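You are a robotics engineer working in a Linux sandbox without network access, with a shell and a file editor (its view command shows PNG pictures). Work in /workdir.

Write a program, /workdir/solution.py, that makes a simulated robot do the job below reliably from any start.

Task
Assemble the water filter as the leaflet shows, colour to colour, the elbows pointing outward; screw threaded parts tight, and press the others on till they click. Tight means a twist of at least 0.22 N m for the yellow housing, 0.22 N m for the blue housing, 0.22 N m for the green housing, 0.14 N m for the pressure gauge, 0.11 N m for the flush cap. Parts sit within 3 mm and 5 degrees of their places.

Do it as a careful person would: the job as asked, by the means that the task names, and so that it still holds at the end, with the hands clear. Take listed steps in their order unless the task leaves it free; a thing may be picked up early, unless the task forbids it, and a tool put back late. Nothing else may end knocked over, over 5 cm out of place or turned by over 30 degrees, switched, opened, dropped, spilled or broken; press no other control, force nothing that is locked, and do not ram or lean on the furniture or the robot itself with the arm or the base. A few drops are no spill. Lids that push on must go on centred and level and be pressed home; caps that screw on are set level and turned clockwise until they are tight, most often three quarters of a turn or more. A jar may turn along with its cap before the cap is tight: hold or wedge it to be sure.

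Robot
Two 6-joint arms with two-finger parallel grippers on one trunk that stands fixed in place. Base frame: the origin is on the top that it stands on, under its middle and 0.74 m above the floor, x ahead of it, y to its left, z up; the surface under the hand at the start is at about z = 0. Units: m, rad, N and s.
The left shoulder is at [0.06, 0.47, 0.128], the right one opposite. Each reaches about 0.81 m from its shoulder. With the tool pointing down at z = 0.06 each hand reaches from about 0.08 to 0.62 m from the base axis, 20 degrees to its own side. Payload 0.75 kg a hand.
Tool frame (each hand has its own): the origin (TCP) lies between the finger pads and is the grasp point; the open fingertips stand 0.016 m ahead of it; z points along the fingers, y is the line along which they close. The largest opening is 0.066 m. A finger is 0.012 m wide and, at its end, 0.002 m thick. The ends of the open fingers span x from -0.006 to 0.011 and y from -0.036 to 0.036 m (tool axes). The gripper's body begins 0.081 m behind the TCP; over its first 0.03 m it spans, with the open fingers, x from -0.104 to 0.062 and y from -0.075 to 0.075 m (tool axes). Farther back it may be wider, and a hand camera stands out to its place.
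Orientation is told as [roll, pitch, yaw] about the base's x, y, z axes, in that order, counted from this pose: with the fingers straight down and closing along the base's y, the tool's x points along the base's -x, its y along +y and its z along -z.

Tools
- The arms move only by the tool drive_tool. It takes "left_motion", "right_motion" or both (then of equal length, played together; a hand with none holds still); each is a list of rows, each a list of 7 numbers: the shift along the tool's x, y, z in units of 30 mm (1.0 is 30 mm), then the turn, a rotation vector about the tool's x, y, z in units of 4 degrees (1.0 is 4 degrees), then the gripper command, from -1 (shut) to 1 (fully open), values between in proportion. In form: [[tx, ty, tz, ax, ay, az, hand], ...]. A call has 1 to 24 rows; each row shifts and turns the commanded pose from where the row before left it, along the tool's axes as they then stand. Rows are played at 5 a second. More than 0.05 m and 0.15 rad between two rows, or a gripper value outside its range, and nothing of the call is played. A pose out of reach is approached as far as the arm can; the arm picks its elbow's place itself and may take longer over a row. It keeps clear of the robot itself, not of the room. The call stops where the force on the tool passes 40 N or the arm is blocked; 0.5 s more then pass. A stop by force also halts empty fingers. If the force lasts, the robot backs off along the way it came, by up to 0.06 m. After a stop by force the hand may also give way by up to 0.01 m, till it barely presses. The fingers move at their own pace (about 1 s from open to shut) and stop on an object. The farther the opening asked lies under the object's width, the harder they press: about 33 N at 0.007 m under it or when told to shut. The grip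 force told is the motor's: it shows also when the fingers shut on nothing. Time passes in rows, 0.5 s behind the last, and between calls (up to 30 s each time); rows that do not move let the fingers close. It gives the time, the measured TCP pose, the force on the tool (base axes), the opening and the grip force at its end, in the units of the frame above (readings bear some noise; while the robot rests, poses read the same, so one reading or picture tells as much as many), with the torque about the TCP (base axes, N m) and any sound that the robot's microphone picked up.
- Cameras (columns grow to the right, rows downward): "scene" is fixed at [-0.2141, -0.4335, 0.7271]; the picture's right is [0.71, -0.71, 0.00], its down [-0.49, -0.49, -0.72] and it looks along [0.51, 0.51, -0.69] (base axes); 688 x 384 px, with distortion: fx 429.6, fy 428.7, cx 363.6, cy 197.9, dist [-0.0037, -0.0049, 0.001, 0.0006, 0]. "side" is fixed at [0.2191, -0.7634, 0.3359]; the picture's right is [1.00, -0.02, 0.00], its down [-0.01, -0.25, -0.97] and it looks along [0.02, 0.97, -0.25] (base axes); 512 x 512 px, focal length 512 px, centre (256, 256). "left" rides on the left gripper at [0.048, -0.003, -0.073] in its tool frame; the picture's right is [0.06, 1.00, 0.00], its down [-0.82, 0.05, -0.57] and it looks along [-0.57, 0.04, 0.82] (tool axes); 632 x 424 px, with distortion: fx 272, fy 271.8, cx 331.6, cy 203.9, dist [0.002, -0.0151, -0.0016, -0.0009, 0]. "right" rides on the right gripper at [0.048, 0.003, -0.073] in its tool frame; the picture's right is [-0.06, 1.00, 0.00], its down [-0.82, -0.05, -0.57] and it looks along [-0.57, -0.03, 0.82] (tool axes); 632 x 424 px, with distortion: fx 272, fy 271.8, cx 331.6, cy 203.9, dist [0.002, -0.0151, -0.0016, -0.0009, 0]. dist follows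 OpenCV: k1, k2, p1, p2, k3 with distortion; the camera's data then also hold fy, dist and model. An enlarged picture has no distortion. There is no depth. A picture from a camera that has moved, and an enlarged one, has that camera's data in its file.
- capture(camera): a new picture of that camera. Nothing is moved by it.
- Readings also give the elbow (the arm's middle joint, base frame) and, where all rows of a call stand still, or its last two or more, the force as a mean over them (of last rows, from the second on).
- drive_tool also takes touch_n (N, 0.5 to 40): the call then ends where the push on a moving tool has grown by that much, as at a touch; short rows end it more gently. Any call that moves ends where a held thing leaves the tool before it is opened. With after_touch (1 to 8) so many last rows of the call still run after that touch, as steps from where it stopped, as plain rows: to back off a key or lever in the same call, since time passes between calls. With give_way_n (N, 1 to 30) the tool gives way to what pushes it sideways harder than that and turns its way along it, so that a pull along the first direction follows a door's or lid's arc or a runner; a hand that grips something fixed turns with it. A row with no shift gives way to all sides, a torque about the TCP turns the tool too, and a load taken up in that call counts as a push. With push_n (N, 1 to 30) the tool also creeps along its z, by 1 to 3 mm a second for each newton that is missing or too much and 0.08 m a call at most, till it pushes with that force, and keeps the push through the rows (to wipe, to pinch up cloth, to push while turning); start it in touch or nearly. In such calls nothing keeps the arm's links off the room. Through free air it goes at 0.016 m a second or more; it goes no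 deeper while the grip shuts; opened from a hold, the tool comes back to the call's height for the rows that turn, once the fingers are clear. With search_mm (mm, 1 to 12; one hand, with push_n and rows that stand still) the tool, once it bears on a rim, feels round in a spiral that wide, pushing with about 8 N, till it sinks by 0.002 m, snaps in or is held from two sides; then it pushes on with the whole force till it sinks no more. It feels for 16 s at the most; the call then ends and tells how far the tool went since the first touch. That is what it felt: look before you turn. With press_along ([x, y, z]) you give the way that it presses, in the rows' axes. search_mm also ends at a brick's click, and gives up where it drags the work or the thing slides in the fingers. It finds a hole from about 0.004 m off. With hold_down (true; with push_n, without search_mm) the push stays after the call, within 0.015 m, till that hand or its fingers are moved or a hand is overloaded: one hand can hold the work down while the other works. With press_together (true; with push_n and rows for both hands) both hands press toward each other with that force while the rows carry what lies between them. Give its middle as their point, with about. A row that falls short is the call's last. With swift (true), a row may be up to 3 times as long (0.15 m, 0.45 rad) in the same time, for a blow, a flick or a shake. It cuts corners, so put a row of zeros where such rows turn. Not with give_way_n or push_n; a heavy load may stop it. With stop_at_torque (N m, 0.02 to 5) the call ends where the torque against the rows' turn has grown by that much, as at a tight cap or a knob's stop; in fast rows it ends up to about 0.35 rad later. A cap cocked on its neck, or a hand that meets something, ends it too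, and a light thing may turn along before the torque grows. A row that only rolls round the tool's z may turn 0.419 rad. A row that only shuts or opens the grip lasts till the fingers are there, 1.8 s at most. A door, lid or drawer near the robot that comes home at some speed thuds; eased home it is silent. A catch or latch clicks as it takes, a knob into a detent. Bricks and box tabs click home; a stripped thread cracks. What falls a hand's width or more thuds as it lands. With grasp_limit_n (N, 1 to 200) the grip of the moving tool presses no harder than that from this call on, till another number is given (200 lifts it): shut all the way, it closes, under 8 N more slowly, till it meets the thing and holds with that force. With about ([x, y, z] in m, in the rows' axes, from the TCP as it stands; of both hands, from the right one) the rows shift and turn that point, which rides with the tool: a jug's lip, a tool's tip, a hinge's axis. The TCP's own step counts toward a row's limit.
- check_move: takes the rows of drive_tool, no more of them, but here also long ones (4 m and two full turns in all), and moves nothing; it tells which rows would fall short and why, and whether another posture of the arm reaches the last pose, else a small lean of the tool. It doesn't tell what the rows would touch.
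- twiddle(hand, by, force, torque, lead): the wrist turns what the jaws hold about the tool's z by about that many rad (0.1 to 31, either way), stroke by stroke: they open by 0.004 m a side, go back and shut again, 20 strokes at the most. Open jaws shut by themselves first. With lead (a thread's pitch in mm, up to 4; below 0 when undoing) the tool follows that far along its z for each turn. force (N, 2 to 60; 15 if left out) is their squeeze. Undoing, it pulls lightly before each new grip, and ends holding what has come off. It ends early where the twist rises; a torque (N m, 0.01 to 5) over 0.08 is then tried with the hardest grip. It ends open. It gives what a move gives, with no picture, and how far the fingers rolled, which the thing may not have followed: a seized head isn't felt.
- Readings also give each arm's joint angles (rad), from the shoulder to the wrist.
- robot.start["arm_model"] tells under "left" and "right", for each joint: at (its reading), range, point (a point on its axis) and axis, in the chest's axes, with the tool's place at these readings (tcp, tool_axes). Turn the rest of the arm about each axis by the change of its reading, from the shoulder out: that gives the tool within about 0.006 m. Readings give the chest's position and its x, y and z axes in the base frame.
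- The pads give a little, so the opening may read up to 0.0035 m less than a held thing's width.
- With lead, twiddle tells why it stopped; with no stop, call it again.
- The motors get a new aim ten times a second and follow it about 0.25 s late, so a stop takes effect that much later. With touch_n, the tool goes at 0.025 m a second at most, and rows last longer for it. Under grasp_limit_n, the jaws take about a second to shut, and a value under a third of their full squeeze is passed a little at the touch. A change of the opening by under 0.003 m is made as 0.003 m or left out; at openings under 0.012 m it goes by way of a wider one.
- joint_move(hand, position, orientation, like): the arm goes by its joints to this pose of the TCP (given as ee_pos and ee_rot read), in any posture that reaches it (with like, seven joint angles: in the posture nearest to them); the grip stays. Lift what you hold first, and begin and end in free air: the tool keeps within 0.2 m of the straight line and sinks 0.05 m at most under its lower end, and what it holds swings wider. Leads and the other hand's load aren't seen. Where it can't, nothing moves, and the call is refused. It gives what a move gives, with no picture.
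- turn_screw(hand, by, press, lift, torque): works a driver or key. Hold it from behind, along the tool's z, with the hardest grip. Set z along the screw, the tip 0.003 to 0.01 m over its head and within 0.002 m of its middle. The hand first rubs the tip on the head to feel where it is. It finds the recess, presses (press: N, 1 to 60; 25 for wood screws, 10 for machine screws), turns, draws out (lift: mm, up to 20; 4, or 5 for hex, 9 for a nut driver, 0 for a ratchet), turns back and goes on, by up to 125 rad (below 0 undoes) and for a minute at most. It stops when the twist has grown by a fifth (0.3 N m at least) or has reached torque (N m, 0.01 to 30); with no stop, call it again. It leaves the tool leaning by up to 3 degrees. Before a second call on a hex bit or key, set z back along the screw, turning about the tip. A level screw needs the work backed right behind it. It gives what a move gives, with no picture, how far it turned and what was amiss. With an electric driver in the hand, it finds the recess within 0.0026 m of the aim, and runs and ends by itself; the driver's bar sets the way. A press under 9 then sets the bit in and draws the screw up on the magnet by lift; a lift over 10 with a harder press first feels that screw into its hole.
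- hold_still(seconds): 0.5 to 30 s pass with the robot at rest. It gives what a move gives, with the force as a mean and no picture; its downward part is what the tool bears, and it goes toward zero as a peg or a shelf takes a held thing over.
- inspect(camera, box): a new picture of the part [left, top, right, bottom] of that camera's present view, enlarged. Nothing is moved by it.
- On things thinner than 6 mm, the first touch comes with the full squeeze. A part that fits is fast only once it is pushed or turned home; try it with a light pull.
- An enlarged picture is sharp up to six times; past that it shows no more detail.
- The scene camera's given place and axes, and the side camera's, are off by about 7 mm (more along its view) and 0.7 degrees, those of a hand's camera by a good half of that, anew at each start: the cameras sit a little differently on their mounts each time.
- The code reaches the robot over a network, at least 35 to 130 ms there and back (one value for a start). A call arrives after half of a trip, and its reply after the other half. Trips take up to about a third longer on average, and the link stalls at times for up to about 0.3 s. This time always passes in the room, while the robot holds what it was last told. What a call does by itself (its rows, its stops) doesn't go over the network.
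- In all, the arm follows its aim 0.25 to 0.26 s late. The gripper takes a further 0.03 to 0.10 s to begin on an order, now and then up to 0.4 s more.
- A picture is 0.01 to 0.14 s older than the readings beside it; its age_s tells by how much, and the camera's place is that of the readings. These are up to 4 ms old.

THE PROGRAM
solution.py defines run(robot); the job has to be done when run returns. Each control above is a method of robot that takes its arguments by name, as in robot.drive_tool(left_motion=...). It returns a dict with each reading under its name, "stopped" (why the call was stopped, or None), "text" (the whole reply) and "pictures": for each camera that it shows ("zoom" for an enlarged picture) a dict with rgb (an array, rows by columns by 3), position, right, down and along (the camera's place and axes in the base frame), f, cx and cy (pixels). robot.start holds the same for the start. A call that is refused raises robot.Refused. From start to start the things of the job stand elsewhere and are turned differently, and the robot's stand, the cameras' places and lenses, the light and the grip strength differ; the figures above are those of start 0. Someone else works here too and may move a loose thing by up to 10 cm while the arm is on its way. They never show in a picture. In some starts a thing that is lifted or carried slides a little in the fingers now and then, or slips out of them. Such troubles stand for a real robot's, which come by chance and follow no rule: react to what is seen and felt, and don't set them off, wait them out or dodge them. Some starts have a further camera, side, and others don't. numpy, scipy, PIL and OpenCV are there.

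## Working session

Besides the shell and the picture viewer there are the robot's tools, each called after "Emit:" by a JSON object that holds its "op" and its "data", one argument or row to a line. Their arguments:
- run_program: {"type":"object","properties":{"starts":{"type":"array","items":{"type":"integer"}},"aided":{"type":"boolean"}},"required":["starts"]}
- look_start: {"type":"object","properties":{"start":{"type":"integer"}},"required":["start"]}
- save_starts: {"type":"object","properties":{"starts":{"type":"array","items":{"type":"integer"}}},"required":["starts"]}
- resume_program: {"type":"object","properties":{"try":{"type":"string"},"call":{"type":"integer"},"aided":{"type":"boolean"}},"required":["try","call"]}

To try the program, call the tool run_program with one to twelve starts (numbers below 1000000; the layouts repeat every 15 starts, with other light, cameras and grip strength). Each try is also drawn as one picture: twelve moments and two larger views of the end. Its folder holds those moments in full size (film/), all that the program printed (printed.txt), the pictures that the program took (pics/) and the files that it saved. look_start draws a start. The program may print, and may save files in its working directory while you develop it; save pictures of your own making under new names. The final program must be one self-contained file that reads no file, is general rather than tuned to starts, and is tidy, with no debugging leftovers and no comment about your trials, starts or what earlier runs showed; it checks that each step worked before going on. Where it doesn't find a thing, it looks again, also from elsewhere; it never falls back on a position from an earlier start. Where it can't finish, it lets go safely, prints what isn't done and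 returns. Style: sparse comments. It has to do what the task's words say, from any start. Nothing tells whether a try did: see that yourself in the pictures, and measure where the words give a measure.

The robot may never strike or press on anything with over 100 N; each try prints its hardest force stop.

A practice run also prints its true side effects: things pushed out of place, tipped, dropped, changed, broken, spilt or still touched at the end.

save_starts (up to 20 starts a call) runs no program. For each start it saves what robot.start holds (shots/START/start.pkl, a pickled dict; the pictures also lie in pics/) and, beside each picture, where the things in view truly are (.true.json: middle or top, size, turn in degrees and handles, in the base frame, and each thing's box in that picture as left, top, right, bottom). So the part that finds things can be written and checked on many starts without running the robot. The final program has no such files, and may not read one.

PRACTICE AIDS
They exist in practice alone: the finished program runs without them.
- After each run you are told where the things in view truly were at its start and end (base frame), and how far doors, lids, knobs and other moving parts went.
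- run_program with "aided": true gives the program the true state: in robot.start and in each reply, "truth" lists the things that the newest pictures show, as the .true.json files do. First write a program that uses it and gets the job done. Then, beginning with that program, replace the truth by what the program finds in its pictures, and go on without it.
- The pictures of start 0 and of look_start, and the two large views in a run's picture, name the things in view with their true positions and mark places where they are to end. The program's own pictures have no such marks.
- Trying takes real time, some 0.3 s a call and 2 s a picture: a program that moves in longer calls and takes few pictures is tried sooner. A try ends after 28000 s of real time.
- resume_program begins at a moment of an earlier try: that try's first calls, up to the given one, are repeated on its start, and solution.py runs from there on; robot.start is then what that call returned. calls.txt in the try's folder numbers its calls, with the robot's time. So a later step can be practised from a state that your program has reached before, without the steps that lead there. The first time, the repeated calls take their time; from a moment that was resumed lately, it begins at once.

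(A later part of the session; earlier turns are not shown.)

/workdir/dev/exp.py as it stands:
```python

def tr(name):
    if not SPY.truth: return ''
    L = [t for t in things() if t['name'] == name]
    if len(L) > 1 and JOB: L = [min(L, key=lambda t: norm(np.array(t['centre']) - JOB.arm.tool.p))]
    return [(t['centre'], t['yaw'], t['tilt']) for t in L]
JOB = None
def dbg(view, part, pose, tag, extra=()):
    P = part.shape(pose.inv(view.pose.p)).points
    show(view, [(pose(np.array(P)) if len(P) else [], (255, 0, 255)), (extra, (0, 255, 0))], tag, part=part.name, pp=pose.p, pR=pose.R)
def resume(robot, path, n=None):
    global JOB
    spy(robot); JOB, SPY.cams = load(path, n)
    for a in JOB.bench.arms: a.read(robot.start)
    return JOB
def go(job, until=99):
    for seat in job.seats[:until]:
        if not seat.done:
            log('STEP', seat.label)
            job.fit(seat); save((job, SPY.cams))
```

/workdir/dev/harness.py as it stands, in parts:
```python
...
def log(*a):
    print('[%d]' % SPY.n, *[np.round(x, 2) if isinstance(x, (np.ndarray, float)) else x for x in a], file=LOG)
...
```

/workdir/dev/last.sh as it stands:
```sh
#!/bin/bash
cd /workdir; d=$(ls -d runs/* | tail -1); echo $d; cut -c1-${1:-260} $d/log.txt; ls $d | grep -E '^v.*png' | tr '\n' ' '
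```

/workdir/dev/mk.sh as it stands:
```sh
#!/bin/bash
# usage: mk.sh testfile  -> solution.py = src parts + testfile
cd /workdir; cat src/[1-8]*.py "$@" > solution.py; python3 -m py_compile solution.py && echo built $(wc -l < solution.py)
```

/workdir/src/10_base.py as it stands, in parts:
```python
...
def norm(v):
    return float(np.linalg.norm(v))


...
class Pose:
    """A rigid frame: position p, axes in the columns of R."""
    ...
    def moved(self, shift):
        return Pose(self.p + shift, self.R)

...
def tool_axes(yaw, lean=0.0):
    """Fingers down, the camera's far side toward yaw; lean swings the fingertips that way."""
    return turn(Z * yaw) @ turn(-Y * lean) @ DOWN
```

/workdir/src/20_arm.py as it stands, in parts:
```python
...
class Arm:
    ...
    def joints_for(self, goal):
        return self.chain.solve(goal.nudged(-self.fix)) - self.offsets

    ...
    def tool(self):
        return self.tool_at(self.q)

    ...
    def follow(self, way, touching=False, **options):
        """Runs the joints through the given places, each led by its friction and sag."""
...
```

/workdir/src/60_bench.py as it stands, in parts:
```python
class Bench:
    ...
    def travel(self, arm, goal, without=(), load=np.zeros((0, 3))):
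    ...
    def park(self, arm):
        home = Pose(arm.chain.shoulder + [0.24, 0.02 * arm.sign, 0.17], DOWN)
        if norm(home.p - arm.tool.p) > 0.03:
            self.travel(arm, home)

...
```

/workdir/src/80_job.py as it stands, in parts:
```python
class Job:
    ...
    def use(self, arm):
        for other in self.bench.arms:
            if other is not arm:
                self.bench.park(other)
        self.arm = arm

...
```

```bash
cd /workdir; dev/last.sh 170 | head -120
```

```text
runs/025_start6
[34] STEP seal ring on the yellow neck
[34]    direct 2.5 [(np.float64(1.41), 'left', 0), (np.float64(1.41), 'left', 0), (np.float64(1.87), 'left', 0.15), (np.float64(1.88), 'left', 0.15)]
[34]    plan 2.5 left 0 [312.27 134.52  36.02]
[36]    see [ 0.9   2.82  0.45 -0.   -0.    0.  ] 95 0.93
[37]       lower [-0.54 -1.74 -0.62]
[38]    see [ 0.26  0.08  0.01 -0.    0.   -0.  ] 84 0.91
[39]    shut 4.8 [ 0.84  0.   -0.17  0.    0.34 -0.  ]
[41]    in hand [ 2.08  1.14 -0.06  5.03 -9.64  0.  ] 70 0.99
[43]    in hand [-0.18 -0.04 -0.01  3.1  -1.17  0.  ] 70 1.0
[43]    fix [-0.42 -0.76 -0.41  2.07  0.22 -2.65] 85 0.88
[45]    in hand [-0.03 -0.    0.01  2.82 -0.96 -0.  ] 70 1.0
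[45]    fix [-0.07  0.06  0.1  -0.18 -0.47 -2.36] 69 0.84
[46]       lower [-0.31 -0.49 -0.04]
[50]    see [-0.65 -0.58 -0.56  0.    0.    0.  ] 62 0.61
[50]    END seal ring on the yellow neck True [-0.65 -0.58 -0.56] [([0.312, 0.131, 0.038], -140.0, 0)]
[50] saved
[50] STEP seal ring on the blue neck
[50]    direct 2.52 [(np.float64(1.41), 'right', 0), (np.float64(1.41), 'left', 0), (np.float64(1.41), 'left', 0), (np.float64(1.41), 'right', 0)]
[50]    plan 2.52 left 0 [312.59  42.52  36.02]
[52]    see [ 0.77  2.91  0.4  -0.    0.   -0.  ] 99 0.94
[53]       lower [-0.91  0.36 -0.27]
[54]    see [-0.01 -0.07  0.21 -0.    0.    0.  ] 87 0.93
[55]    shut 4.8 [ 0.79  0.   -0.01 -0.   -4.14  0.  ]
[57]    in hand [ 2.23  1.16  0.08  4.59 -3.86  0.  ] 71 1.0
[59]    in hand [-0.17 -0.05  0.04  3.22  0.57 -0.  ] 70 0.99
[59]    fix [-0.53 -0.54 -0.63  0.38 -0.13 -0.4 ] 76 0.73
[61]    in hand [-0.06 -0.03  0.01  1.07 -4.03  0.  ] 68 0.96
[61]    fix [ 0.16 -0.43  0.38  0.43 -0.39  0.56] 67 0.72
[62]       lower [-0.74  1.22 -1.96]
[63]       lower [-0.68  0.87  0.47]
[64]       lower [ 1.12 -0.18  0.47]
[65]       lower [-1.92 -0.74 -1.21]
[66]       lower [ 0.51  1.14 -1.16]
[67]       lower [-1.2   0.19  0.45]
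[71]    see [-0.7  -0.6  -0.49  0.    0.   -0.  ] 69 0.62
[71]    END seal ring on the blue neck True [-0.7  -0.6  -0.49] [([0.311, 0.04, 0.038], -155.0, 0)]
[71] saved
[71] STEP seal ring on the green neck
[71]    direct 3.16 [(np.float64(1.41), 'right', 0), (np.float64(1.41), 'right', 0), (np.float64(1.41), 'left', 0), (np.float64(1.42), 'left', 0)]
[71]    plan 3.16 right 0.15 [312.92 -49.48  36.02]
[74]    see [ 0.84  3.42  0.23  0.    0.   -0.  ] 97 0.95
[75]       lower [-1.63  1.75 -1.42]
[76]       lower [-0.92  1.27 -0.41]
[77]    see [ 0.17 -0.11 -0.34 -0.   -0.   -0.  ] 90 0.98
[78]    shut 4.8 [ 0.74  0.   -0.83 -0.    1.84 -0.  ]
[80]    in hand [ 1.87 -0.73  0.19 -0.2  -6.3  -0.  ] 73 1.0
[82]    in hand [-0.06  0.01 -0.04  0.2   3.76  0.  ] 67 0.94
[82]    fix [ 0.23  0.09 -0.26  1.71  1.91  1.9 ] 129 0.89
[84]    in hand [-0.04  0.01 -0.03  1.54 -2.68 -0.  ] 71 0.97
[84]    fix [-0.15 -0.11 -0.17  0.31  0.78 -0.18] 126 0.88
[85]       lower [0.25 0.01 0.1 ]
[89]    see [ 0.72 -0.12 -1.1  -0.    0.    0.  ] 63 0.55
[89]    END seal ring on the green neck True [ 0.72 -0.12 -1.1 ] [([0.313, -0.053, 0.038], -26.0, 0)]
[89] saved
[89] STEP yellow cartridge
[89]    direct 0.0 [(np.float64(0.0), 'left', 0), (np.float64(2.25), 'left', 0.15), (np.float64(9.01), 'left', 0.3), (np.float64(20.26), 'right', 0.45)]
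[89]    plan 0.0 left 0 [312.27 134.52  36.02]
[92]    see [ 0.14  3.01 -0.88 -0.   -0.01 -0.  ] 109 0.39
[93]       lower [-0.19 -2.31  0.72]
[94]       lower [-0.37  0.59  0.7 ]
[95]    see [ 0.32  0.23  0.79 -0.01 -0.   -0.  ] 135 0.5
[96]    shut 29.8 [-0.1   0.   -2.3   0.   -3.61  0.  ]
[98]    in hand [-0.1  -0.02  0.7   2.54  0.67  0.  ] 89 0.59
[100]    in hand [-0.07 -0.11 -0.77  1.77 -7.81 -0.  ] 53 0.36
[100]    fix [ 0.01 -0.52 -0.14 -0.44  0.74 -2.62] 88 1.0
[102]    in hand [ 0.   -0.06 -0.04  0.53 -0.29 -0.  ] 55 0.37
[102]    fix [-0.27  0.03 -0.01 -0.23  0.96 -0.79] 81 0.99
[103]       lower [-0.54 -0.37  0.11]
[104]       lower [-0.71 -0.86  0.49]
[105]       lower [ 0.49  0.9  -0.18]
[106]       lower [0.45 0.06 0.31]
[107]    touch [ 0.21 -0.   12.99] [ 1.1 -0.5  4.6] [([0.312, 0.132, 0.099], -150.0, 0)]
[108]    push 4 0 0 [ 0.9  -0.02  4.64] [-0.08 -1.16 10.08] 
[109]    push 9 0 0 [0.87 0.01 3.34] [ 0.42 -2.12 14.67] 
[110]     drive_tool  heard: snap
[110]    push 14 0 0 [ 0.96 -0.04 -0.06] [ 2.47 -5.81 15.53] snap
[114]    see [-0.15 -0.64  1.53  0.    0.    0.  ] 101 0.36
[114]    END yellow cartridge True [-0.15 -0.64  1.53] [([0.312, 0.132, 0.087], -150.0, 0)]
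[114] saved
[114] STEP blue cartridge
[114]    direct 0.0 [(np.float64(0.0), 'left', 0), (np.float64(2.25), 'left', 0.15), (np.float64(2.25), 'right', 0.15), (np.float64(9.0), 'right', 0.3)]
[114]    plan 0.0 left 0 [312.59  42.52  36.02]
[116]    see [ 0.75  2.25 -0.94 -0.01 -0.01 -0.  ] 165 0.59
[117]       lower [ 0.18 -1.35  2.6 ]
[118]       lower [0.87 0.91 0.49]
[119]    see [-0.14  0.91  0.38 -0.01 -0.01  0.  ] 140 0.55
[120]       lower [-0.14 -0.64  2.58]
[121]       lower [ 0.07 -0.02  0.87]
[122]    shut 29.8 [ -1.49   0.    -1.89   0.   -12.92   0.  ]
[124]    in hand [-0.27  0.29 -0.27 -3.12 -4.46 -0.  ] 104 0.73
[126]    in hand [ 0.13 -0.26  0.01  3.73  1.99 -0.  ] 96 0.66
[126]    fix [-0.26 -0.32 -0.36 -0.98 -0.08  1.33] 107 0.9
[128]    in hand [-0.04  0.09  0.   -1.26 -0.47  0.  ] 94 0.65
[128]    fix [-0.19  0.1  -0.28 -0.98 -0.12 -0.04] 97 0.86
[129]       lower [-1.63 -0.56  0.09]
[130]       lower [ 1.5  -0.2   3.39]
[131]       lower [-0.82  0.2  -2.61]
[132]       lower [ 0.06  0.21 -0.53]
[133]    touch [-0.18 -0.13 12.73] [ 0.3 -0.7  4.5] [([0.312, 0.04, 0.1], -150.0, 0)]
[134]    push 4 0 0 [0.82 0.56 3.52] [ 0.9  -1.94 10.63] 
[135]    push 9 0 0 [1.19 0.79 2.87] [ 0.7  -2.39 14.4 ] 
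[136]     drive_tool  heard: snap
[136]    push 14 0 0 [ 1.08  0.74 -1.34] [ 2.05 -5.14 16.02] snap
[140]    see [-0.68 -0.93 -0.59  0.   -0.01  0.  ] 131 0.46
[140]    END blue cartridge True [-0.68 -0.93 -0.59] [([0.312, 0.04, 0.087], -150.0, 1)]
[140] saved
[140] STEP green cartridge
[140]    direct 2.25 [(np.float64(0.0), 'right', 0), (np.float64(2.25), 'right', 0.15), (np.float64(2.25), 'left', 0.15), (np.float64(9.0), 'right', 0.3)]
[140]    plan 2.01 left 0 [140.   0.   0.]
[142]    see [ 0.15  2.9   0.33 -0.   -0.    0.  ] 116 0.49
[143]       lower [ 1.24  1.09 -0.61]
[144]    see [ 0.29  0.25  0.14 -0.01 -0.01  0.  ] 117 0.52
[145]       lower [ 1.02  0.41 -0.39]
[146]    shut 29.8 [-0.97  0.   -0.11 -0.    0.79  0.  ]
[148]    in hand [-0.04  0.32 -0.13 -4.62 -5.63  0.  ] 83 0.6
[151]    in hand [ 0.01 -0.2  -0.    2.73 -0.03 -0.  ] 89 0.65
[155]    direct 0.0 [(np.float64(0.0), 'right', 0), (np.float64(2.25), 'right', 0.15), (np.float64(2.25), 'left', 0.15), (np.float64(9.0), 'right', 0.3)]
[155]    plan 0.0 right 0 [312.92 -49.48  36.02]
[158]    see [-0.82 -1.17 -1.53  0.   -0.   -0.  ] 111 0.46
```

```bash
cd /workdir; dev/last.sh 170 | sed -n '135,400p' | grep -v -E 'direct|^v0' | cut -c1-150
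```

```text
[175]     drive_tool  heard: snap
[175]    push 14 0 0 [-0.15  0.37 -1.03] [ 1.95  3.15 16.38] snap
[179]    see [ 0.4   0.11 -0.61 -0.    0.   -0.  ] 109 0.45
[179]    END green cartridge True [ 0.4   0.11 -0.61] [([0.312, -0.052, 0.086], -150.0, 0)]
[179] saved
[179] STEP yellow housing
[179]    plan 2.2 right 0.15 [140.   0.   0.]
[181]    see [ 1.61  3.63  0.61 -0.   -0.    0.  ] 90 0.73
[182]       lower [ 0.01 -0.96 -0.77]
[183]    see [-0.19  0.29 -0.65 -0.    0.   -0.  ] 76 0.61
[184]    shut 52.5 [ 0.88  0.   -0.21  0.    2.96  0.  ]
[186]    in hand [-0.41  0.23  0.17  1.23  0.53 -0.  ] 64 0.67
[189]    in hand [ 0.09 -0.17 -0.26  0.94  0.47 -0.  ] 55 0.58
[193]    plan 0.11 left 0 [312.27 134.52  40.02]
[196]    see [ 0.82  0.62  0.13 -0.    0.   -0.  ] 83 0.67
[197]       lower [-0.11 -0.71  0.19]
[198]    see [ 0.31 -0.04 -1.13 -0.   -0.   -0.  ] 59 0.48
[199]    shut 52.2 [-0.32  0.    0.63  0.    3.92  0.  ]
[201]    in hand [-0.28  0.11  0.32  0.05 -0.64  0.  ] 49 0.49
[204]    in hand [ 0.18 -0.02 -0.24  0.03 -0.56 -0.  ] 57 0.56
[204]    fix [-0.79  0.65  0.21  0.16  0.68  2.06] 75 1.0
[208]    in hand [-0.2   0.14  0.13 -0.8  -0.75  0.  ] 53 0.52
[208]    fix [ 0.01 -0.43  0.19 -0.45  0.28  1.21] 72 0.99
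[209]       lower [ 0.55 -0.66  1.37]
[210]       lower [0.74 0.25 0.47]
[211]       lower [-1.23 -0.87 -0.23]
[212]       lower [0.42 0.11 1.25]
[213]    touch [-0.27  0.36  6.18] [ 0.8 -0.3 15.5] [([0.312, 0.132, 0.109], 161.0, 0)]
[213]    stroke 1.77 5.4
[215]    first [-0.02  0.2   3.62] 0.01 [-5.3  7.2  5.2] [([0.312, 0.132, 0.106], -148.0, 0)]
[220]    see [-0.54  0.05 -0.01 -0.    0.    0.  ] 67 0.54
[220]    stands [-0.54  0.05  3.61] [([0.312, 0.132, 0.106], -148.0, 0)]
[221]       lower [ 0.56 -0.52  2.27]
[222]       lower [-0.25 -0.53  0.86]
[225]    turned True 0.06 [0.42 0.02 2.69] [([0.312, 0.132, 0.104], -97.0, 0)]
[230]    see [-0.8   0.8  -2.27 -0.    0.    0.  ] 65 0.56
[230]    stands [-0.8   0.8   0.42] [([0.312, 0.132, 0.104], -97.0, 0)]
[231]       lower [0.26 0.2  4.29]
[232]       lower [-0.32 -0.32 -0.45]
[234]     drive_tool stopped in row 17 (left hand): the torque grew by the amount asked; the commanded pose is now the measured one stopped in row 17 
[234]    turned False -0.14 [-0.59  0.27  0.08] [([0.312, 0.132, 0.103], 159.0, 0)]
[236]    tighten 0.02 -0.04 [([0.312, 0.132, 0.103], 160.0, 0)]
[237]    tighten 0.03 0.12 [([0.312, 0.132, 0.103], 160.0, 0)]
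[238]    tighten 0.04 0.21 [([0.312, 0.132, 0.103], 159.0, 0)]
[239]    tighten 0.06 0.22 [([0.312, 0.132, 0.103], 158.0, 0)]
[240]    tighten 0.08 0.31 [([0.312, 0.132, 0.103], 158.0, 0)]
[241]    tighten 0.09 0.4 [([0.312, 0.132, 0.103], 158.0, 0)]
[242]    tighten 0.1 0.43 [([0.312, 0.132, 0.103], 157.0, 0)]
[243]    tighten 0.12 0.48 [([0.312, 0.132, 0.103], 157.0, 0)]
[244]    tighten 0.14 0.57 [([0.312, 0.132, 0.103], 156.0, 0)]
[248]    see [-0.66  0.46 -0.11 -0.   -0.   -0.  ] 84 0.68
[248]    END yellow housing True [-0.66  0.46 -0.11] [([0.312, 0.132, 0.103], 156.0, 0)]
[248] saved
[248] STEP blue housing
[248]    plan 2.11 right 0 [140.   0.   0.]
[252]    see [ 1.7   2.92  0.13 -0.   -0.   -0.  ] 87 0.7
[253]       lower [-1.22  0.7   1.46]
[254]    see [ 0.04  0.13 -0.05 -0.   -0.    0.  ] 70 0.58
[255]       lower [-1.04  1.27  1.14]
[256]       lower [-0.66  0.53  1.81]
[257]       lower [-0.53 -0.04 -1.17]
[258]    shut 52.2 [-0.59  0.   -0.24 -0.   -7.89 -0.  ]
[260]    in hand [ 0.01  0.13 -0.17  0.79 -0.72  0.  ] 59 0.6
[264]    in hand [-0.28 -0.08  0.18  0.21 -0.75  0.  ] 58 0.57
[268]    plan 0.11 left 0 [312.59  42.52  40.02]
[272]    see [ 0.14  1.23 -0.92 -0.   -0.    0.  ] 91 0.73
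[273]       lower [-1.45 -1.31  0.44]
[274]    see [ 0.32  0.22 -0.24 -0.   -0.    0.  ] 65 0.53
[275]    shut 52.8 [-1.5   0.   -1.6   0.   -7.49  0.  ]
[277]    in hand [-0.28  0.19 -0.04  0.34 -0.38 -0.  ] 56 0.57
[280]    in hand [-0.04 -0.11  0.05  0.9  -0.27  0.  ] 56 0.57
[280]    fix [-1.    0.4   0.11 -0.12  0.36  1.64] 101 1.0
[284]    in hand [-0.02 -0.03 -0.12  0.2  -0.4   0.  ] 63 0.64
[284]    fix [ 0.21 -0.16 -0.03 -0.5  -0.06  1.6 ] 80 1.0
[285]       lower [ 0.73 -0.55  0.34]
[286]       lower [-2.07 -0.71 -1.35]
[287]       lower [ 0.66 -0.25  1.03]
[288]    touch [-0.34 -0.37  5.76] [ 5.3 -6.  13.3] [([0.312, 0.04, 0.109], 95.0, 0)]
[288]    stroke 1.66 5.4
[290]     drive_tool stopped in row 10 (left hand): the torque grew by the amount asked; the commanded pose is now the measured one stopped in row 10 
[290]    first [ 0.17 -0.29  3.96] -0.06 [ 1.7 -2.3  2.9] [([0.312, 0.04, 0.107], -123.0, 0)]
[296]    see [-0.73  0.52 -0.22 -0.   -0.   -0.  ] 71 0.59
[296]    stands [-0.73  0.52  3.74] [([0.312, 0.04, 0.107], -123.0, 0)]
[297]       lower [0.31 0.24 0.12]
[300]    turned True 0.01 [-0.8   0.45  3.31] [([0.312, 0.04, 0.105], -69.0, 0)]
[305]    see [-1.    0.52 -1.75 -0.   -0.   -0.  ] 63 0.55
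[305]    stands [-1.    0.52  1.56] [([0.312, 0.04, 0.105], -69.0, 0)]
[306]       lower [0.51 1.1  3.13]
[307]       lower [-1.15 -0.75  1.14]
[308]       lower [1.53 0.46 0.34]
[309]       lower [-0.36 -0.44 -0.46]
[312]     drive_tool stopped in row 8 (left hand): the torque grew by the amount asked; the commanded pose is now the measured one stopped in row 8 (l
[312]    turned False -0.36 [-1.25 -0.62 -0.31] [([0.312, 0.04, 0.103], 91.0, 0)]
[314]    tighten 0.02 -0.22 [([0.312, 0.04, 0.103], 91.0, 0)]
[315]    tighten 0.03 -0.09 [([0.312, 0.04, 0.103], 91.0, 0)]
[316]    tighten 0.04 0.04 [([0.312, 0.04, 0.103], 91.0, 0)]
[317]    tighten 0.06 0.25 [([0.312, 0.04, 0.103], 91.0, 0)]
[318]    tighten 0.08 0.27 [([0.312, 0.04, 0.103], 91.0, 0)]
[319]    tighten 0.09 0.44 [([0.312, 0.04, 0.103], 91.0, 0)]
[320]    tighten 0.1 0.55 [([0.312, 0.04, 0.103], 90.0, 0)]
[324]    see [-0.79  0.93  0.25 -0.   -0.    0.  ] 81 0.65
[324]    END blue housing True [-0.79  0.93  0.25] [([0.312, 0.04, 0.103], 90.0, 0)]
[324] saved
[324] STEP green housing
[324]    plan 0.1 right 0 [312.92 -49.48  40.02]
[329]    see [ 1.15  2.99 -1.09 -0.   -0.    0.  ] 95 0.77
[330]       lower [-2.55  0.06 -1.15]
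[331]       lower [-0.47  0.68  0.77]
[332]    see [-0.03 -0.15  0.71 -0.   -0.    0.  ] 71 0.58
[333]    shut 52.2 [ 0.47  0.   -1.79 -0.    4.43 -0.  ]
[335]    in hand [ 0.02 -0.22  0.28  2.84  0.55 -0.  ] 58 0.6
[339]    in hand [ 0.24 -0.26 -0.3   2.28  0.54  0.  ] 64 0.66
[339]    fix [-0.43  0.02  0.07 -0.25  0.51 -0.19] 137 0.94
[343]    in hand [-0.22 -0.11  0.22  0.99 -0.03  0.  ] 64 0.65
[343]    fix [-0.02 -0.22 -0.01 -0.14 -0.77  0.19] 92 1.0
[344]       lower [ 0.   -0.65  0.12]
[345]       lower [-1.01  0.75  0.02]
[346]       lower [ 0.94 -0.47 -0.58]
[347]       lower [-0.41  0.89  0.09]
[348]       lower [ 0.17 -0.43 -4.69]
[349]       lower [0.38 0.37 3.22]
```

```bash
cd /workdir; cat > dev/e5.py <<'EOF'
def run(robot):
    job = resume(robot, '025_start6/state_324.pkl'); b = job.bench
    b.park(b.arms[0]); b.park(b.arms[1])
    for arm, goal in ((b.arms[0], Pose([.2, .08, .22], tool_axes(-1.2, 0))), (b.arms[0], Pose([.16, .04, .12], tool_axes(0, .4))), (b.arms[1], Pose([.2, -.1, .12], tool_axes(1.5, .4)))):
        job.use(arm); b.travel(arm, goal)
        q = arm.joints_for(goal); up = arm.joints_for(goal.moved(Z * .01)) - q
        log('up', up * 1000, 'leads', arm.leads * 1000)
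        for name, least, parts, rest in (('A', 0, (1, .67, .33, 0), 0), ('B', .012, (1, .67, .33, 0), 0), ('C', .012, (1, .7, .4, .2, .08, 0), 0), ('D', .025, (1, 1, .5, 0), 0), ('E', .012, (1, .67, .33, 0), 2)):
            off = np.where(np.abs(up) > least, up, np.where(up < 0, -least, least)); bias = np.zeros(6); E = []; J = []
            for i in range(7):
                arm.follow([q + bias + off * k for k in parts], touching=True, rest=rest)
                E.append((goal(Z * .03) - arm.tool(Z * .03)) * 1000); J.append((q - arm.q) * 1000); bias += (q - arm.q) * (.9 if i == 0 else .5)
            E = np.array(E); log(name, 'xy', np.linalg.norm(E[:, :2], axis=1), 'z', E[:, 2].round(1), 'joint sd', np.sqrt((np.array(J)[1:] ** 2).mean(0)))
EOF
dev/mk.sh dev/harness.py dev/exp.py dev/e5.py
```

```text
built 1293
```

Emit:
{"op": "resume_program", "data": {
  "try": "025_start6",
  "call": 324
}}

```text
start 6: the program ran to its end; ended at 714 s after 117 calls; force stops 0; side effects: none; picture: runs/026_start6/film.png
truly, at the start (base frame, m): seal ring middle [0.422, 0.154, 0.029], turned -77.0 degrees; seal ring middle [0.442, 0.068, 0.029], turned -77.0 degrees; seal ring middle [0.461, -0.018, 0.029], turned -77.0 degrees; yellow cartridge middle [0.403, 0.361, 0.05], turned -109.0 degrees; yellow housing middle [0.545, -0.158, 0.063], turned -74.0 degrees; vent cap middle [0.154, -0.083, 0.009], turned -65.0 degrees; blue cartridge middle [0.264, 0.342, 0.05], turned -124.0 degrees; blue housing middle [0.454, -0.214, 0.063], turned -113.0 degrees; vent cap middle [0.368, -0.246, 0.009], turned -98.0 degrees; green cartridge middle [0.484, 0.233, 0.05], turned -83.0 degrees; green housing middle [0.337, -0.183, 0.063], turned -62.0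 degrees; vent cap middle [0.24, -0.167, 0.009], turned -70.0 degrees; orange elbow middle [0.307, 0.28, 0.019], turned -157.0 degrees; teal elbow middle [0.413, 0.257, 0.019], turned 25.0 degrees; tap grip middle [0.16, 0.16, 0.015], turned 11.0 degrees; pressure gauge middle [0.131, 0.238, 0.016], turned -120.0 degrees
truly, at the end (base frame, m): seal ring middle [0.312, 0.132, 0.038], turned -141.0 degrees; seal ring middle [0.311, 0.041, 0.038], turned -155.0 degrees; seal ring middle [0.313, -0.052, 0.038], turned -26.0 degrees; yellow cartridge middle [0.312, 0.132, 0.087], turned -150.0 degrees; yellow housing middle [0.312, 0.132, 0.103], turned 157.0 degrees; vent cap middle [0.154, -0.083, 0.009], turned -65.0 degrees; blue cartridge middle [0.312, 0.04, 0.087], turned -150.0 degrees; blue housing middle [0.312, 0.04, 0.103], turned 90.0 degrees; vent cap middle [0.368, -0.246, 0.009], turned -98.0 degrees; green cartridge middle [0.312, -0.052, 0.086], turned -150.0 degrees; green housing middle [0.337, -0.183, 0.063], turned -62.0 degrees; vent cap middle [0.24, -0.167, 0.009], turned -70.0 degrees; orange elbow middle [0.307, 0.28, 0.019], turned -157.0 degrees; teal elbow middle [0.413, 0.257, 0.019], turned 25.0 degrees; tap grip middle [0.16, 0.16, 0.015], turned 11.0 degrees; pressure gauge middle [0.131, 0.238, 0.016], turned -120.0 degrees
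```

```bash
cd /workdir; dev/last.sh 200
```

```text
runs/026_start6
[330] up [  0.     1.59 -35.58  -0.    33.98  -0.02] leads [[ -3.63 -53.84  38.03  -9.33 -29.93 -69.75]
 [  4.37 -26.84  50.36  -2.27 -24.92 -65.13]]
[337] A xy [2.17 0.67 1.13 0.39 0.37 0.88 0.66] z [-0.3 -2.8  0.3 -2.8  0.3 -1.1  1.4] joint sd [2.31 2.63 3.48 2.44 3.04 0.89]
[344] B xy [1.94 0.39 0.93 0.7  0.03 0.15 0.26] z [-1.2  0.7  0.3 -0.6  0.1 -0.7  0. ] joint sd [1.97 1.63 3.25 2.78 3.46 1.81]
[351] C xy [2.24 0.69 0.54 0.91 0.17 0.59 0.7 ] z [-1.5  0.   0.2 -0.4  0.4  0.  -0.2] joint sd [2.37 2.28 3.75 2.9  4.49 2.82]
[358] D xy [1.65 0.51 0.66 0.19 0.1  0.5  0.24] z [-1.2 -0.3 -0.3  0.6  0.3  0.5  0. ] joint sd [0.83 2.23 3.19 2.35 4.13 1.7 ]
[365] E xy [1.26 0.59 0.84 0.86 0.46 0.27 0.6 ] z [-1.1  0.1  0.  -0.   0.4 -0.3  0.2] joint sd [0.75 2.83 4.11 2.45 3.62 1.81]
[367] up [  0.    -9.87 -20.07   3.74  27.34 -12.75] leads [[  2.97 -68.05  68.77 -23.56 -57.02 -36.19]
 [ 11.57 -41.66  82.3  -15.9  -50.81 -30.37]]
[374] A xy [1.53 1.07 0.53 0.69 0.54 0.33 1.01] z [-0.9  0.1  0.2  0.7  1.2  0.3  0.1] joint sd [1.05 1.74 1.49 1.21 3.87 2.85]
[381] B xy [2.25 0.91 0.47 0.48 0.88 0.21 0.23] z [ 0.3  0.7 -0.5 -0.3  0.2  0.1  0.1] joint sd [1.61 1.22 2.87 3.2  3.91 3.82]
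[388] C xy [1.65 0.95 0.3  0.42 0.76 0.8  1.31] z [ 0.7 -0.3 -0.6  1.7  0.3 -1.2 -0. ] joint sd [2.05 1.37 2.82 2.87 3.65 2.52]
[395] D xy [2.11 0.73 0.55 0.9  0.68 0.29 0.61] z [-0.6  0.7 -0.  -0.7  0.6 -0.8 -0.5] joint sd [0.81 2.54 3.32 0.87 2.56 4.04]
[402] E xy [1.34 0.68 0.83 0.89 0.49 0.97 0.9 ] z [-1.7  0.7  0.6  0.4  0.7  0.6 -0.5] joint sd [2.12 1.43 1.84 3.1  2.5  2.31]
[406] up [  0.   -13.67 -20.41  -6.57  33.43   9.32] leads [[ 13.09 -14.89 -13.36 -14.97  -5.11  23.02]
 [ 20.79  12.25   1.39 -10.67   3.3   27.37]]
[413] A xy [0.71 0.68 0.5  2.16 0.62 0.43 1.61] z [ 1.7  0.  -0.4 -0.3  0.5 -0.8  0.1] joint sd [1.99 2.27 2.96 4.66 5.4  4.58]
[420] B xy [2.39 1.1  0.39 0.56 0.48 0.12 0.78] z [ 2.3 -1.  -0.1 -0.3 -0.8  0.2  0.3] joint sd [2.39 2.18 3.22 6.13 3.   6.34]
[427] C xy [1.42 0.57 0.67 0.35 0.14 0.69 0.17] z [ 1.5  1.1 -0.3  0.2  0.8 -0.7  0.7] joint sd [1.58 2.45 1.73 1.89 2.74 3.46]
[434] D xy [2.24 1.21 0.81 0.27 0.44 0.82 0.36] z [ 2.3 -1.1  0.6  1.  -0.3 -0.1  0. ] joint sd [0.53 2.06 2.75 2.25 2.77 2.56]
[441] E xy [2.26 0.04 0.87 0.87 0.38 0.48 0.76] z [ 3.3 -0.7 -0.3 -0.   0.2 -0.5 -0.5] joint sd [2.77 1.72 1.98 5.18 3.67 3.98]
```

```bash
cd /workdir; ls; ls src dev runs; wc -l src/*; cat src/10_base.py src/20_arm.py
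```

```text
__pycache__
dev
pics
runs
shots
solution.py
src
start0
dev:
base0.py
cal1.py
cal2.py
cal3.py
cal4.py
col1.py
d1.py
d2.py
d3.py
d4.py
dims.py
dry.py
ds.py
e1.py
e2.py
e3.py
e4.py
e5.py
exp.py
harness.py
j1.py
j2.py
k1.py
k2.py
kin0.py
last.sh
lf1.py
lf2.py
lib.py
mk.sh
mont.py
prof.py
src_old1
t1.py
trk.pkl
trk0.py
tv1.py
tv2.py
util.py

runs:
002_start1
003_start1
004_start3
005_start1
005_start3
005_start8
006_start1
007_start1
008_start11
009_start6
010_start6
011_start6
012_start6
013_start6
014_start6
015_start6
016_start6
017_start6
018_start6
019_start6
020_start6
021_start6
022_start6
023_start6
024_start6
025_start6
026_start6

src:
10_base.py
20_arm.py
30_vision.py
40_parts.py
50_space.py
60_bench.py
70_plan.py
80_job.py
   91 src/10_base.py
  192 src/20_arm.py
  243 src/30_vision.py
  164 src/40_parts.py
   75 src/50_space.py
  110 src/60_bench.py
  129 src/70_plan.py
  202 src/80_job.py
 1206 total
"""Assembles the water filter: seal rings, cartridges, housings, vent caps, gauge and flush cap, tap grip and elbows."""
import cv2
import numpy as np
from scipy.spatial.transform import Rotation

X, Y, Z = np.eye(3)
DOWN = np.diag([-1.0, 1.0, -1.0])
SIDES = {'left': 1, 'right': -1}
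MAX_OPEN = 0.066
TIP = 0.016
PAD = 0.010 * Z


class Trouble(Exception):
    """A step that did not work."""


def norm(v):
    return float(np.linalg.norm(v))


def first_item(pair):
    return pair[0]


def unit(v):
    return v / np.maximum(np.linalg.norm(v, axis=-1, keepdims=True), 1e-12)


def turn(vector):
    return cv2.Rodrigues(np.asarray(vector, float))[0]


def unturn(matrix):
    return Rotation.from_matrix(matrix).as_rotvec()


def wrap(angle, period=2 * np.pi):
    return (angle + period / 2) % period - period / 2


def heading(angle):
    angle = np.asarray(angle, float)
    return np.stack([np.cos(angle), np.sin(angle), 0 * angle], -1)


def bearing(v):
    return float(np.arctan2(v[1], v[0]))


def skew(v):
    return np.array([[0, -v[2], v[1]], [v[2], 0, -v[0]], [-v[1], v[0], 0]])


def circles(radius, heights, count=14):
    return np.concatenate([radius * heading(np.arange(count) * 2 * np.pi / count) + Z * z for z in heights])


class Pose:
    """A rigid frame: position p, axes in the columns of R."""

    def __init__(self, p=(0, 0, 0), R=np.eye(3)):
        self.p, self.R = np.array(p, float), np.array(R, float)

    def __matmul__(self, other):
        return Pose(self(other.p), self.R @ other.R)

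    def __call__(self, points):
        return np.asarray(points, float) @ self.R.T + self.p

    @property
    def inv(self):
        return Pose(-self.R.T @ self.p, self.R.T)

    def moved(self, shift):
        return Pose(self.p + shift, self.R)

    def nudged(self, twist):
        return Pose(self.p + twist[:3], turn(twist[3:]) @ self.R)

    def minus(self, other):
        return np.r_[self.p - other.p, unturn(self.R @ other.R.T)]

    def spun(self, centre, vector):
        spin = turn(vector)
        return Pose(centre + spin @ (self.p - centre), spin @ self.R)


def tool_axes(yaw, lean=0.0):
    """Fingers down, the camera's far side toward yaw; lean swings the fingertips that way."""
    return turn(Z * yaw) @ turn(-Y * lean) @ DOWN


class Chain:
    """Kinematics of one arm: base yaw, shoulder, elbow and a three-axis wrist."""
    USED = [0, 1, 3, 4, 5, 6]

    def __init__(self, model, chest):
        points = np.array(model['point'])[self.USED] + chest
        upper = points[2] - points[1]
        self.shoulder, self.range = points[1], np.array(model['range'])[self.USED]
        self.spin = np.sign(model['axis'][0][2])
        self.upper, self.fore, self.hand = norm(upper), norm(points[4] - points[2]), norm(model['tcp'] + chest - points[4])
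        self.bend = np.arctan2(upper @ heading(self.spin * model['at'][0]), upper[2]) - model['at'][1]

    def links(self, q):
        """The tool's pose, each joint's axis and a point on it."""
        base = turn(Z * self.spin * q[0])
        fore = base @ turn(Y * (q[1] + q[2]))
        roll = fore @ turn(Z * self.spin * q[3])
        hand = roll @ turn(Y * q[4]) @ turn(Z * self.spin * q[5])
        elbow = self.shoulder + self.upper * base @ [np.sin(q[1] + self.bend), 0, np.cos(q[1] + self.bend)]
        wrist = elbow + self.fore * fore[:, 2]
        axes = [self.spin * Z, base[:, 1], base[:, 1], self.spin * fore[:, 2], roll[:, 1], self.spin * hand[:, 2]]
        return Pose(wrist + self.hand * hand[:, 2], hand), np.array(axes), np.array([self.shoulder] * 2 + [elbow] + [wrist] * 3)

    def pose(self, q):
        return self.links(q)[0]

    def jacobian(self, q, point=None):
        tool, axes, points = self.links(q)
        return np.r_[np.cross(axes, (tool.p if point is None else point) - points).T, axes.T]

    def solve(self, goal):
        span = goal.p - self.hand * goal.R[:, 2] - self.shoulder
        fold = np.arccos(np.clip((span @ span - self.upper ** 2 - self.fore ** 2) / (2 * self.upper * self.fore), -1, 1))
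        pitch = np.arctan2(norm(span[:2]), span[2]) - np.arctan2(self.fore * np.sin(fold), self.upper + self.fore * np.cos(fold))
        M = (turn(Z * bearing(span)) @ turn(Y * (pitch + fold))).T @ goal.R
        return np.array([self.spin * bearing(span), pitch - self.bend, fold + self.bend, self.spin * np.arctan2(M[1, 2], M[0, 2]),
                         np.arccos(np.clip(M[2, 2], -1, 1)), self.spin * np.arctan2(M[2, 1], -M[2, 0])])

    def stretch(self, q):
        return self.upper * np.sin(q[1] + self.bend) + self.fore * np.sin(q[1] + q[2])

    def slack(self, q):
        """How far the joints are from their stops and from singular postures."""
        return min((q - self.range[:, 0]).min() - 0.1, (self.range[:, 1] - q).min() - 0.1, q[2] - 0.55, q[4] - 0.3, 4 * (self.stretch(q) - 0.08))


class Arm:
    """Drives one hand to true poses, allowing for joint offsets, sag and friction."""
    FRICTION = np.array([2.5, 13, 7, 3, 3.3, 2.8]) * 1e-3
    STIFFNESS = np.array([43, 265, 227, 10, 37, 10.0])

    def __init__(self, robot, side):
        self.robot, self.side, self.sign = robot, side, SIDES[side]
        self.chain = Chain(robot.start['arm_model'][side], np.array(robot.start['chest position']))
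        self.offsets = np.zeros(6)
        self.mount = None
        self.fix = np.zeros(6)
        self.width, self.heard = MAX_OPEN, ''
        self.read(robot.start)
        self.leads = np.array([-self.FRICTION, self.FRICTION])
        self.forget_aim()

    def read(self, reply):
        self.reply = reply
        self.told = Pose(reply[self.side + '_ee_pos'], Rotation.from_euler('xyz', reply[self.side + '_ee_rot']).as_matrix() @ DOWN)
        self.q = self.chain.solve(self.told)
        self.opening = reply[self.side + '_opening']
        self.heard += str(reply.get('heard', ''))

    def tool_at(self, q):
        return self.chain.pose(q + self.offsets).nudged(self.fix)

    def joints_for(self, goal):
        return self.chain.solve(goal.nudged(-self.fix)) - self.offsets

    @property
    def tool(self):
        return self.tool_at(self.q)

    @property
    def force(self):
        return np.array(self.reply.get(self.side + '_mean force', self.reply[self.side + '_ft_force']))

    def sag(self, q):
        return np.array([0, -0.06 * self.chain.stretch(q), 0, 0, 0, 0])

    def row(self, shift=(0, 0, 0), spin=(0, 0, 0)):
        grip = np.clip(2 * self.width / MAX_OPEN - 1, -1, 1)
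        return [float(v) for v in (*np.divide(shift, 0.03), *np.degrees(spin) / 4, grip)]

    def command(self, aims, rest=0, **options):
        """Sends the joints' aims as rows; False if the call was stopped."""
        rows, last = [], self.chain.pose(self.aim)
        for aim in aims:
            step = last.inv @ self.chain.pose(aim)
            count = 1 + int(max(norm(step.p) / 0.045, norm(unturn(step.R)) / 0.14))
            for part in np.linspace(self.aim, aim, count + 1)[1:]:
                step, last = last.inv @ self.chain.pose(part), self.chain.pose(part)
                rows.append(self.row(step.p, unturn(step.R)))
            self.aim = aim
        rows += [self.row()] * rest
        for i in range(0, len(rows), 24):
            self.read(self.robot.drive_tool(**{self.side + '_motion': rows[i:i + 24]}, **options))
            if self.reply['stopped']:
                self.forget_aim()
                return False
        return True

    def forget_aim(self):
        self.aim = self.q + self.sag(self.q) + self.leads.mean(0)

    def follow(self, way, touching=False, **options):
        """Runs the joints through the given places, each led by its friction and sag."""
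        aims, last, run = [], self.q, np.zeros(6)
        lead = np.clip(self.aim - self.q - self.sag(self.q), *self.leads)
        for q in way:
            step, last = q - last, q
            run = np.where(step * run < 0, step, run + step)
            lead = np.where(np.abs(step) > 3e-4, np.where(step > 0, self.leads[1], self.leads[0]), lead)
            aims.append(q + self.sag(q) + lead)
        if not self.command(aims, **options):
            return False
        if not touching and self.chain.stretch(last) > 0.15:
            short = last - self.q
            self.leads += short * np.where(np.abs(short) > 0.012, 0.8, np.clip(np.abs(run) / 0.02, 0, 0.4))
            self.leads[(run > 0).astype(int), np.arange(6)] += 0.15 * np.clip(short, -0.004, 0.004) * (np.abs(run) > 0.02)
        return True

    def push(self, q, point, force):
        """Aims the joints beyond their places q by what makes a point of the tool press down."""
        lead = -self.chain.jacobian(q, self.chain.pose(q)(point))[2] / self.STIFFNESS
        sliding = np.clip(lead / 2e-4, -1, 1) * np.diff(self.leads, axis=0)[0] / 2
        return self.command([q + self.sag(q) + self.leads.mean(0) + sliding + lead * force], rest=2)

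    def relax(self):
        self.command([self.q + self.sag(self.q) + self.leads.mean(0)])

    def line(self, goal, pace=0.025, start=None):
        start = start or self.tool
        gap = goal.minus(start)
        count = int(np.ceil(max(1, norm(gap[:3]) / pace, norm(gap[3:]) / 0.1)))
        return [self.joints_for(start.nudged(gap * part)) for part in np.linspace(0, 1, count + 1)[1:]]

    def swing(self, start, end):
        """A way that is straight in the joints."""
        count = 1 + int(np.abs(end - start).max() / 0.11)
        while True:
            way = np.linspace(start, end, count + 1)
            poses = [self.chain.pose(q) for q in way]
            longest = max(max(norm(a.p - b.p) / 0.033, norm(a.R - b.R) / 0.16) for a, b in zip(poses, poses[1:]))
            if longest <= 1:
                return list(way[1:])
            count = int(count * longest) + 1

    def within_reach(self, pose, pivot):
        """Leans a pose about a point until the arm reaches it; None if it never does."""
        axis = unit(np.cross(pose.p - self.chain.shoulder, Z))
        for angle in np.arange(0, 0.9, 0.06):
            leaning = pose.spun(pivot, axis * angle)
            if self.chain.slack(self.joints_for(leaning)) > 0:
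                return leaning
        return None

    def move(self, goal, pace=0.025, **options):
        return self.follow(self.line(goal, pace), **options)

    def lower(self, goal, point, tolerance=0.0006, rise=0.01, bias=np.zeros(3)):
        """Comes down to a pose until a point of the tool is on it, aiming off by the last miss; gives that bias."""
        for attempt in range(6):
            aim = goal.moved(bias)
            self.follow(self.line(aim.moved(Z * rise), 0.012) + self.line(aim, 0.0035, aim.moved(Z * rise)), touching=True)
            miss = goal(point) - self.tool(point)
            log('      lower', miss * 1000)
            if norm(miss[:2]) < tolerance * (1 + 0.15 * attempt) and abs(miss[2]) < 0.0015:
                return bias
            bias = bias + np.clip(0.8 * miss, -0.004, 0.004)
        if norm(miss) > 0.003:
            raise Trouble('the hand does not get to its place')
        return bias

    @property
    def twist(self):
        """The clockwise torque that the hand puts on what it holds."""
        axis = self.tool.R[:, 2]
        return float(np.dot(self.reply[self.side + '_torque'], axis) / axis[2])

    def jaws(self, width, limit=200, wait=1):
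        self.width = width
        self.read(self.robot.drive_tool(**{self.side + '_motion': [self.row()] * wait}, grasp_limit_n=limit))
        return self.opening
```

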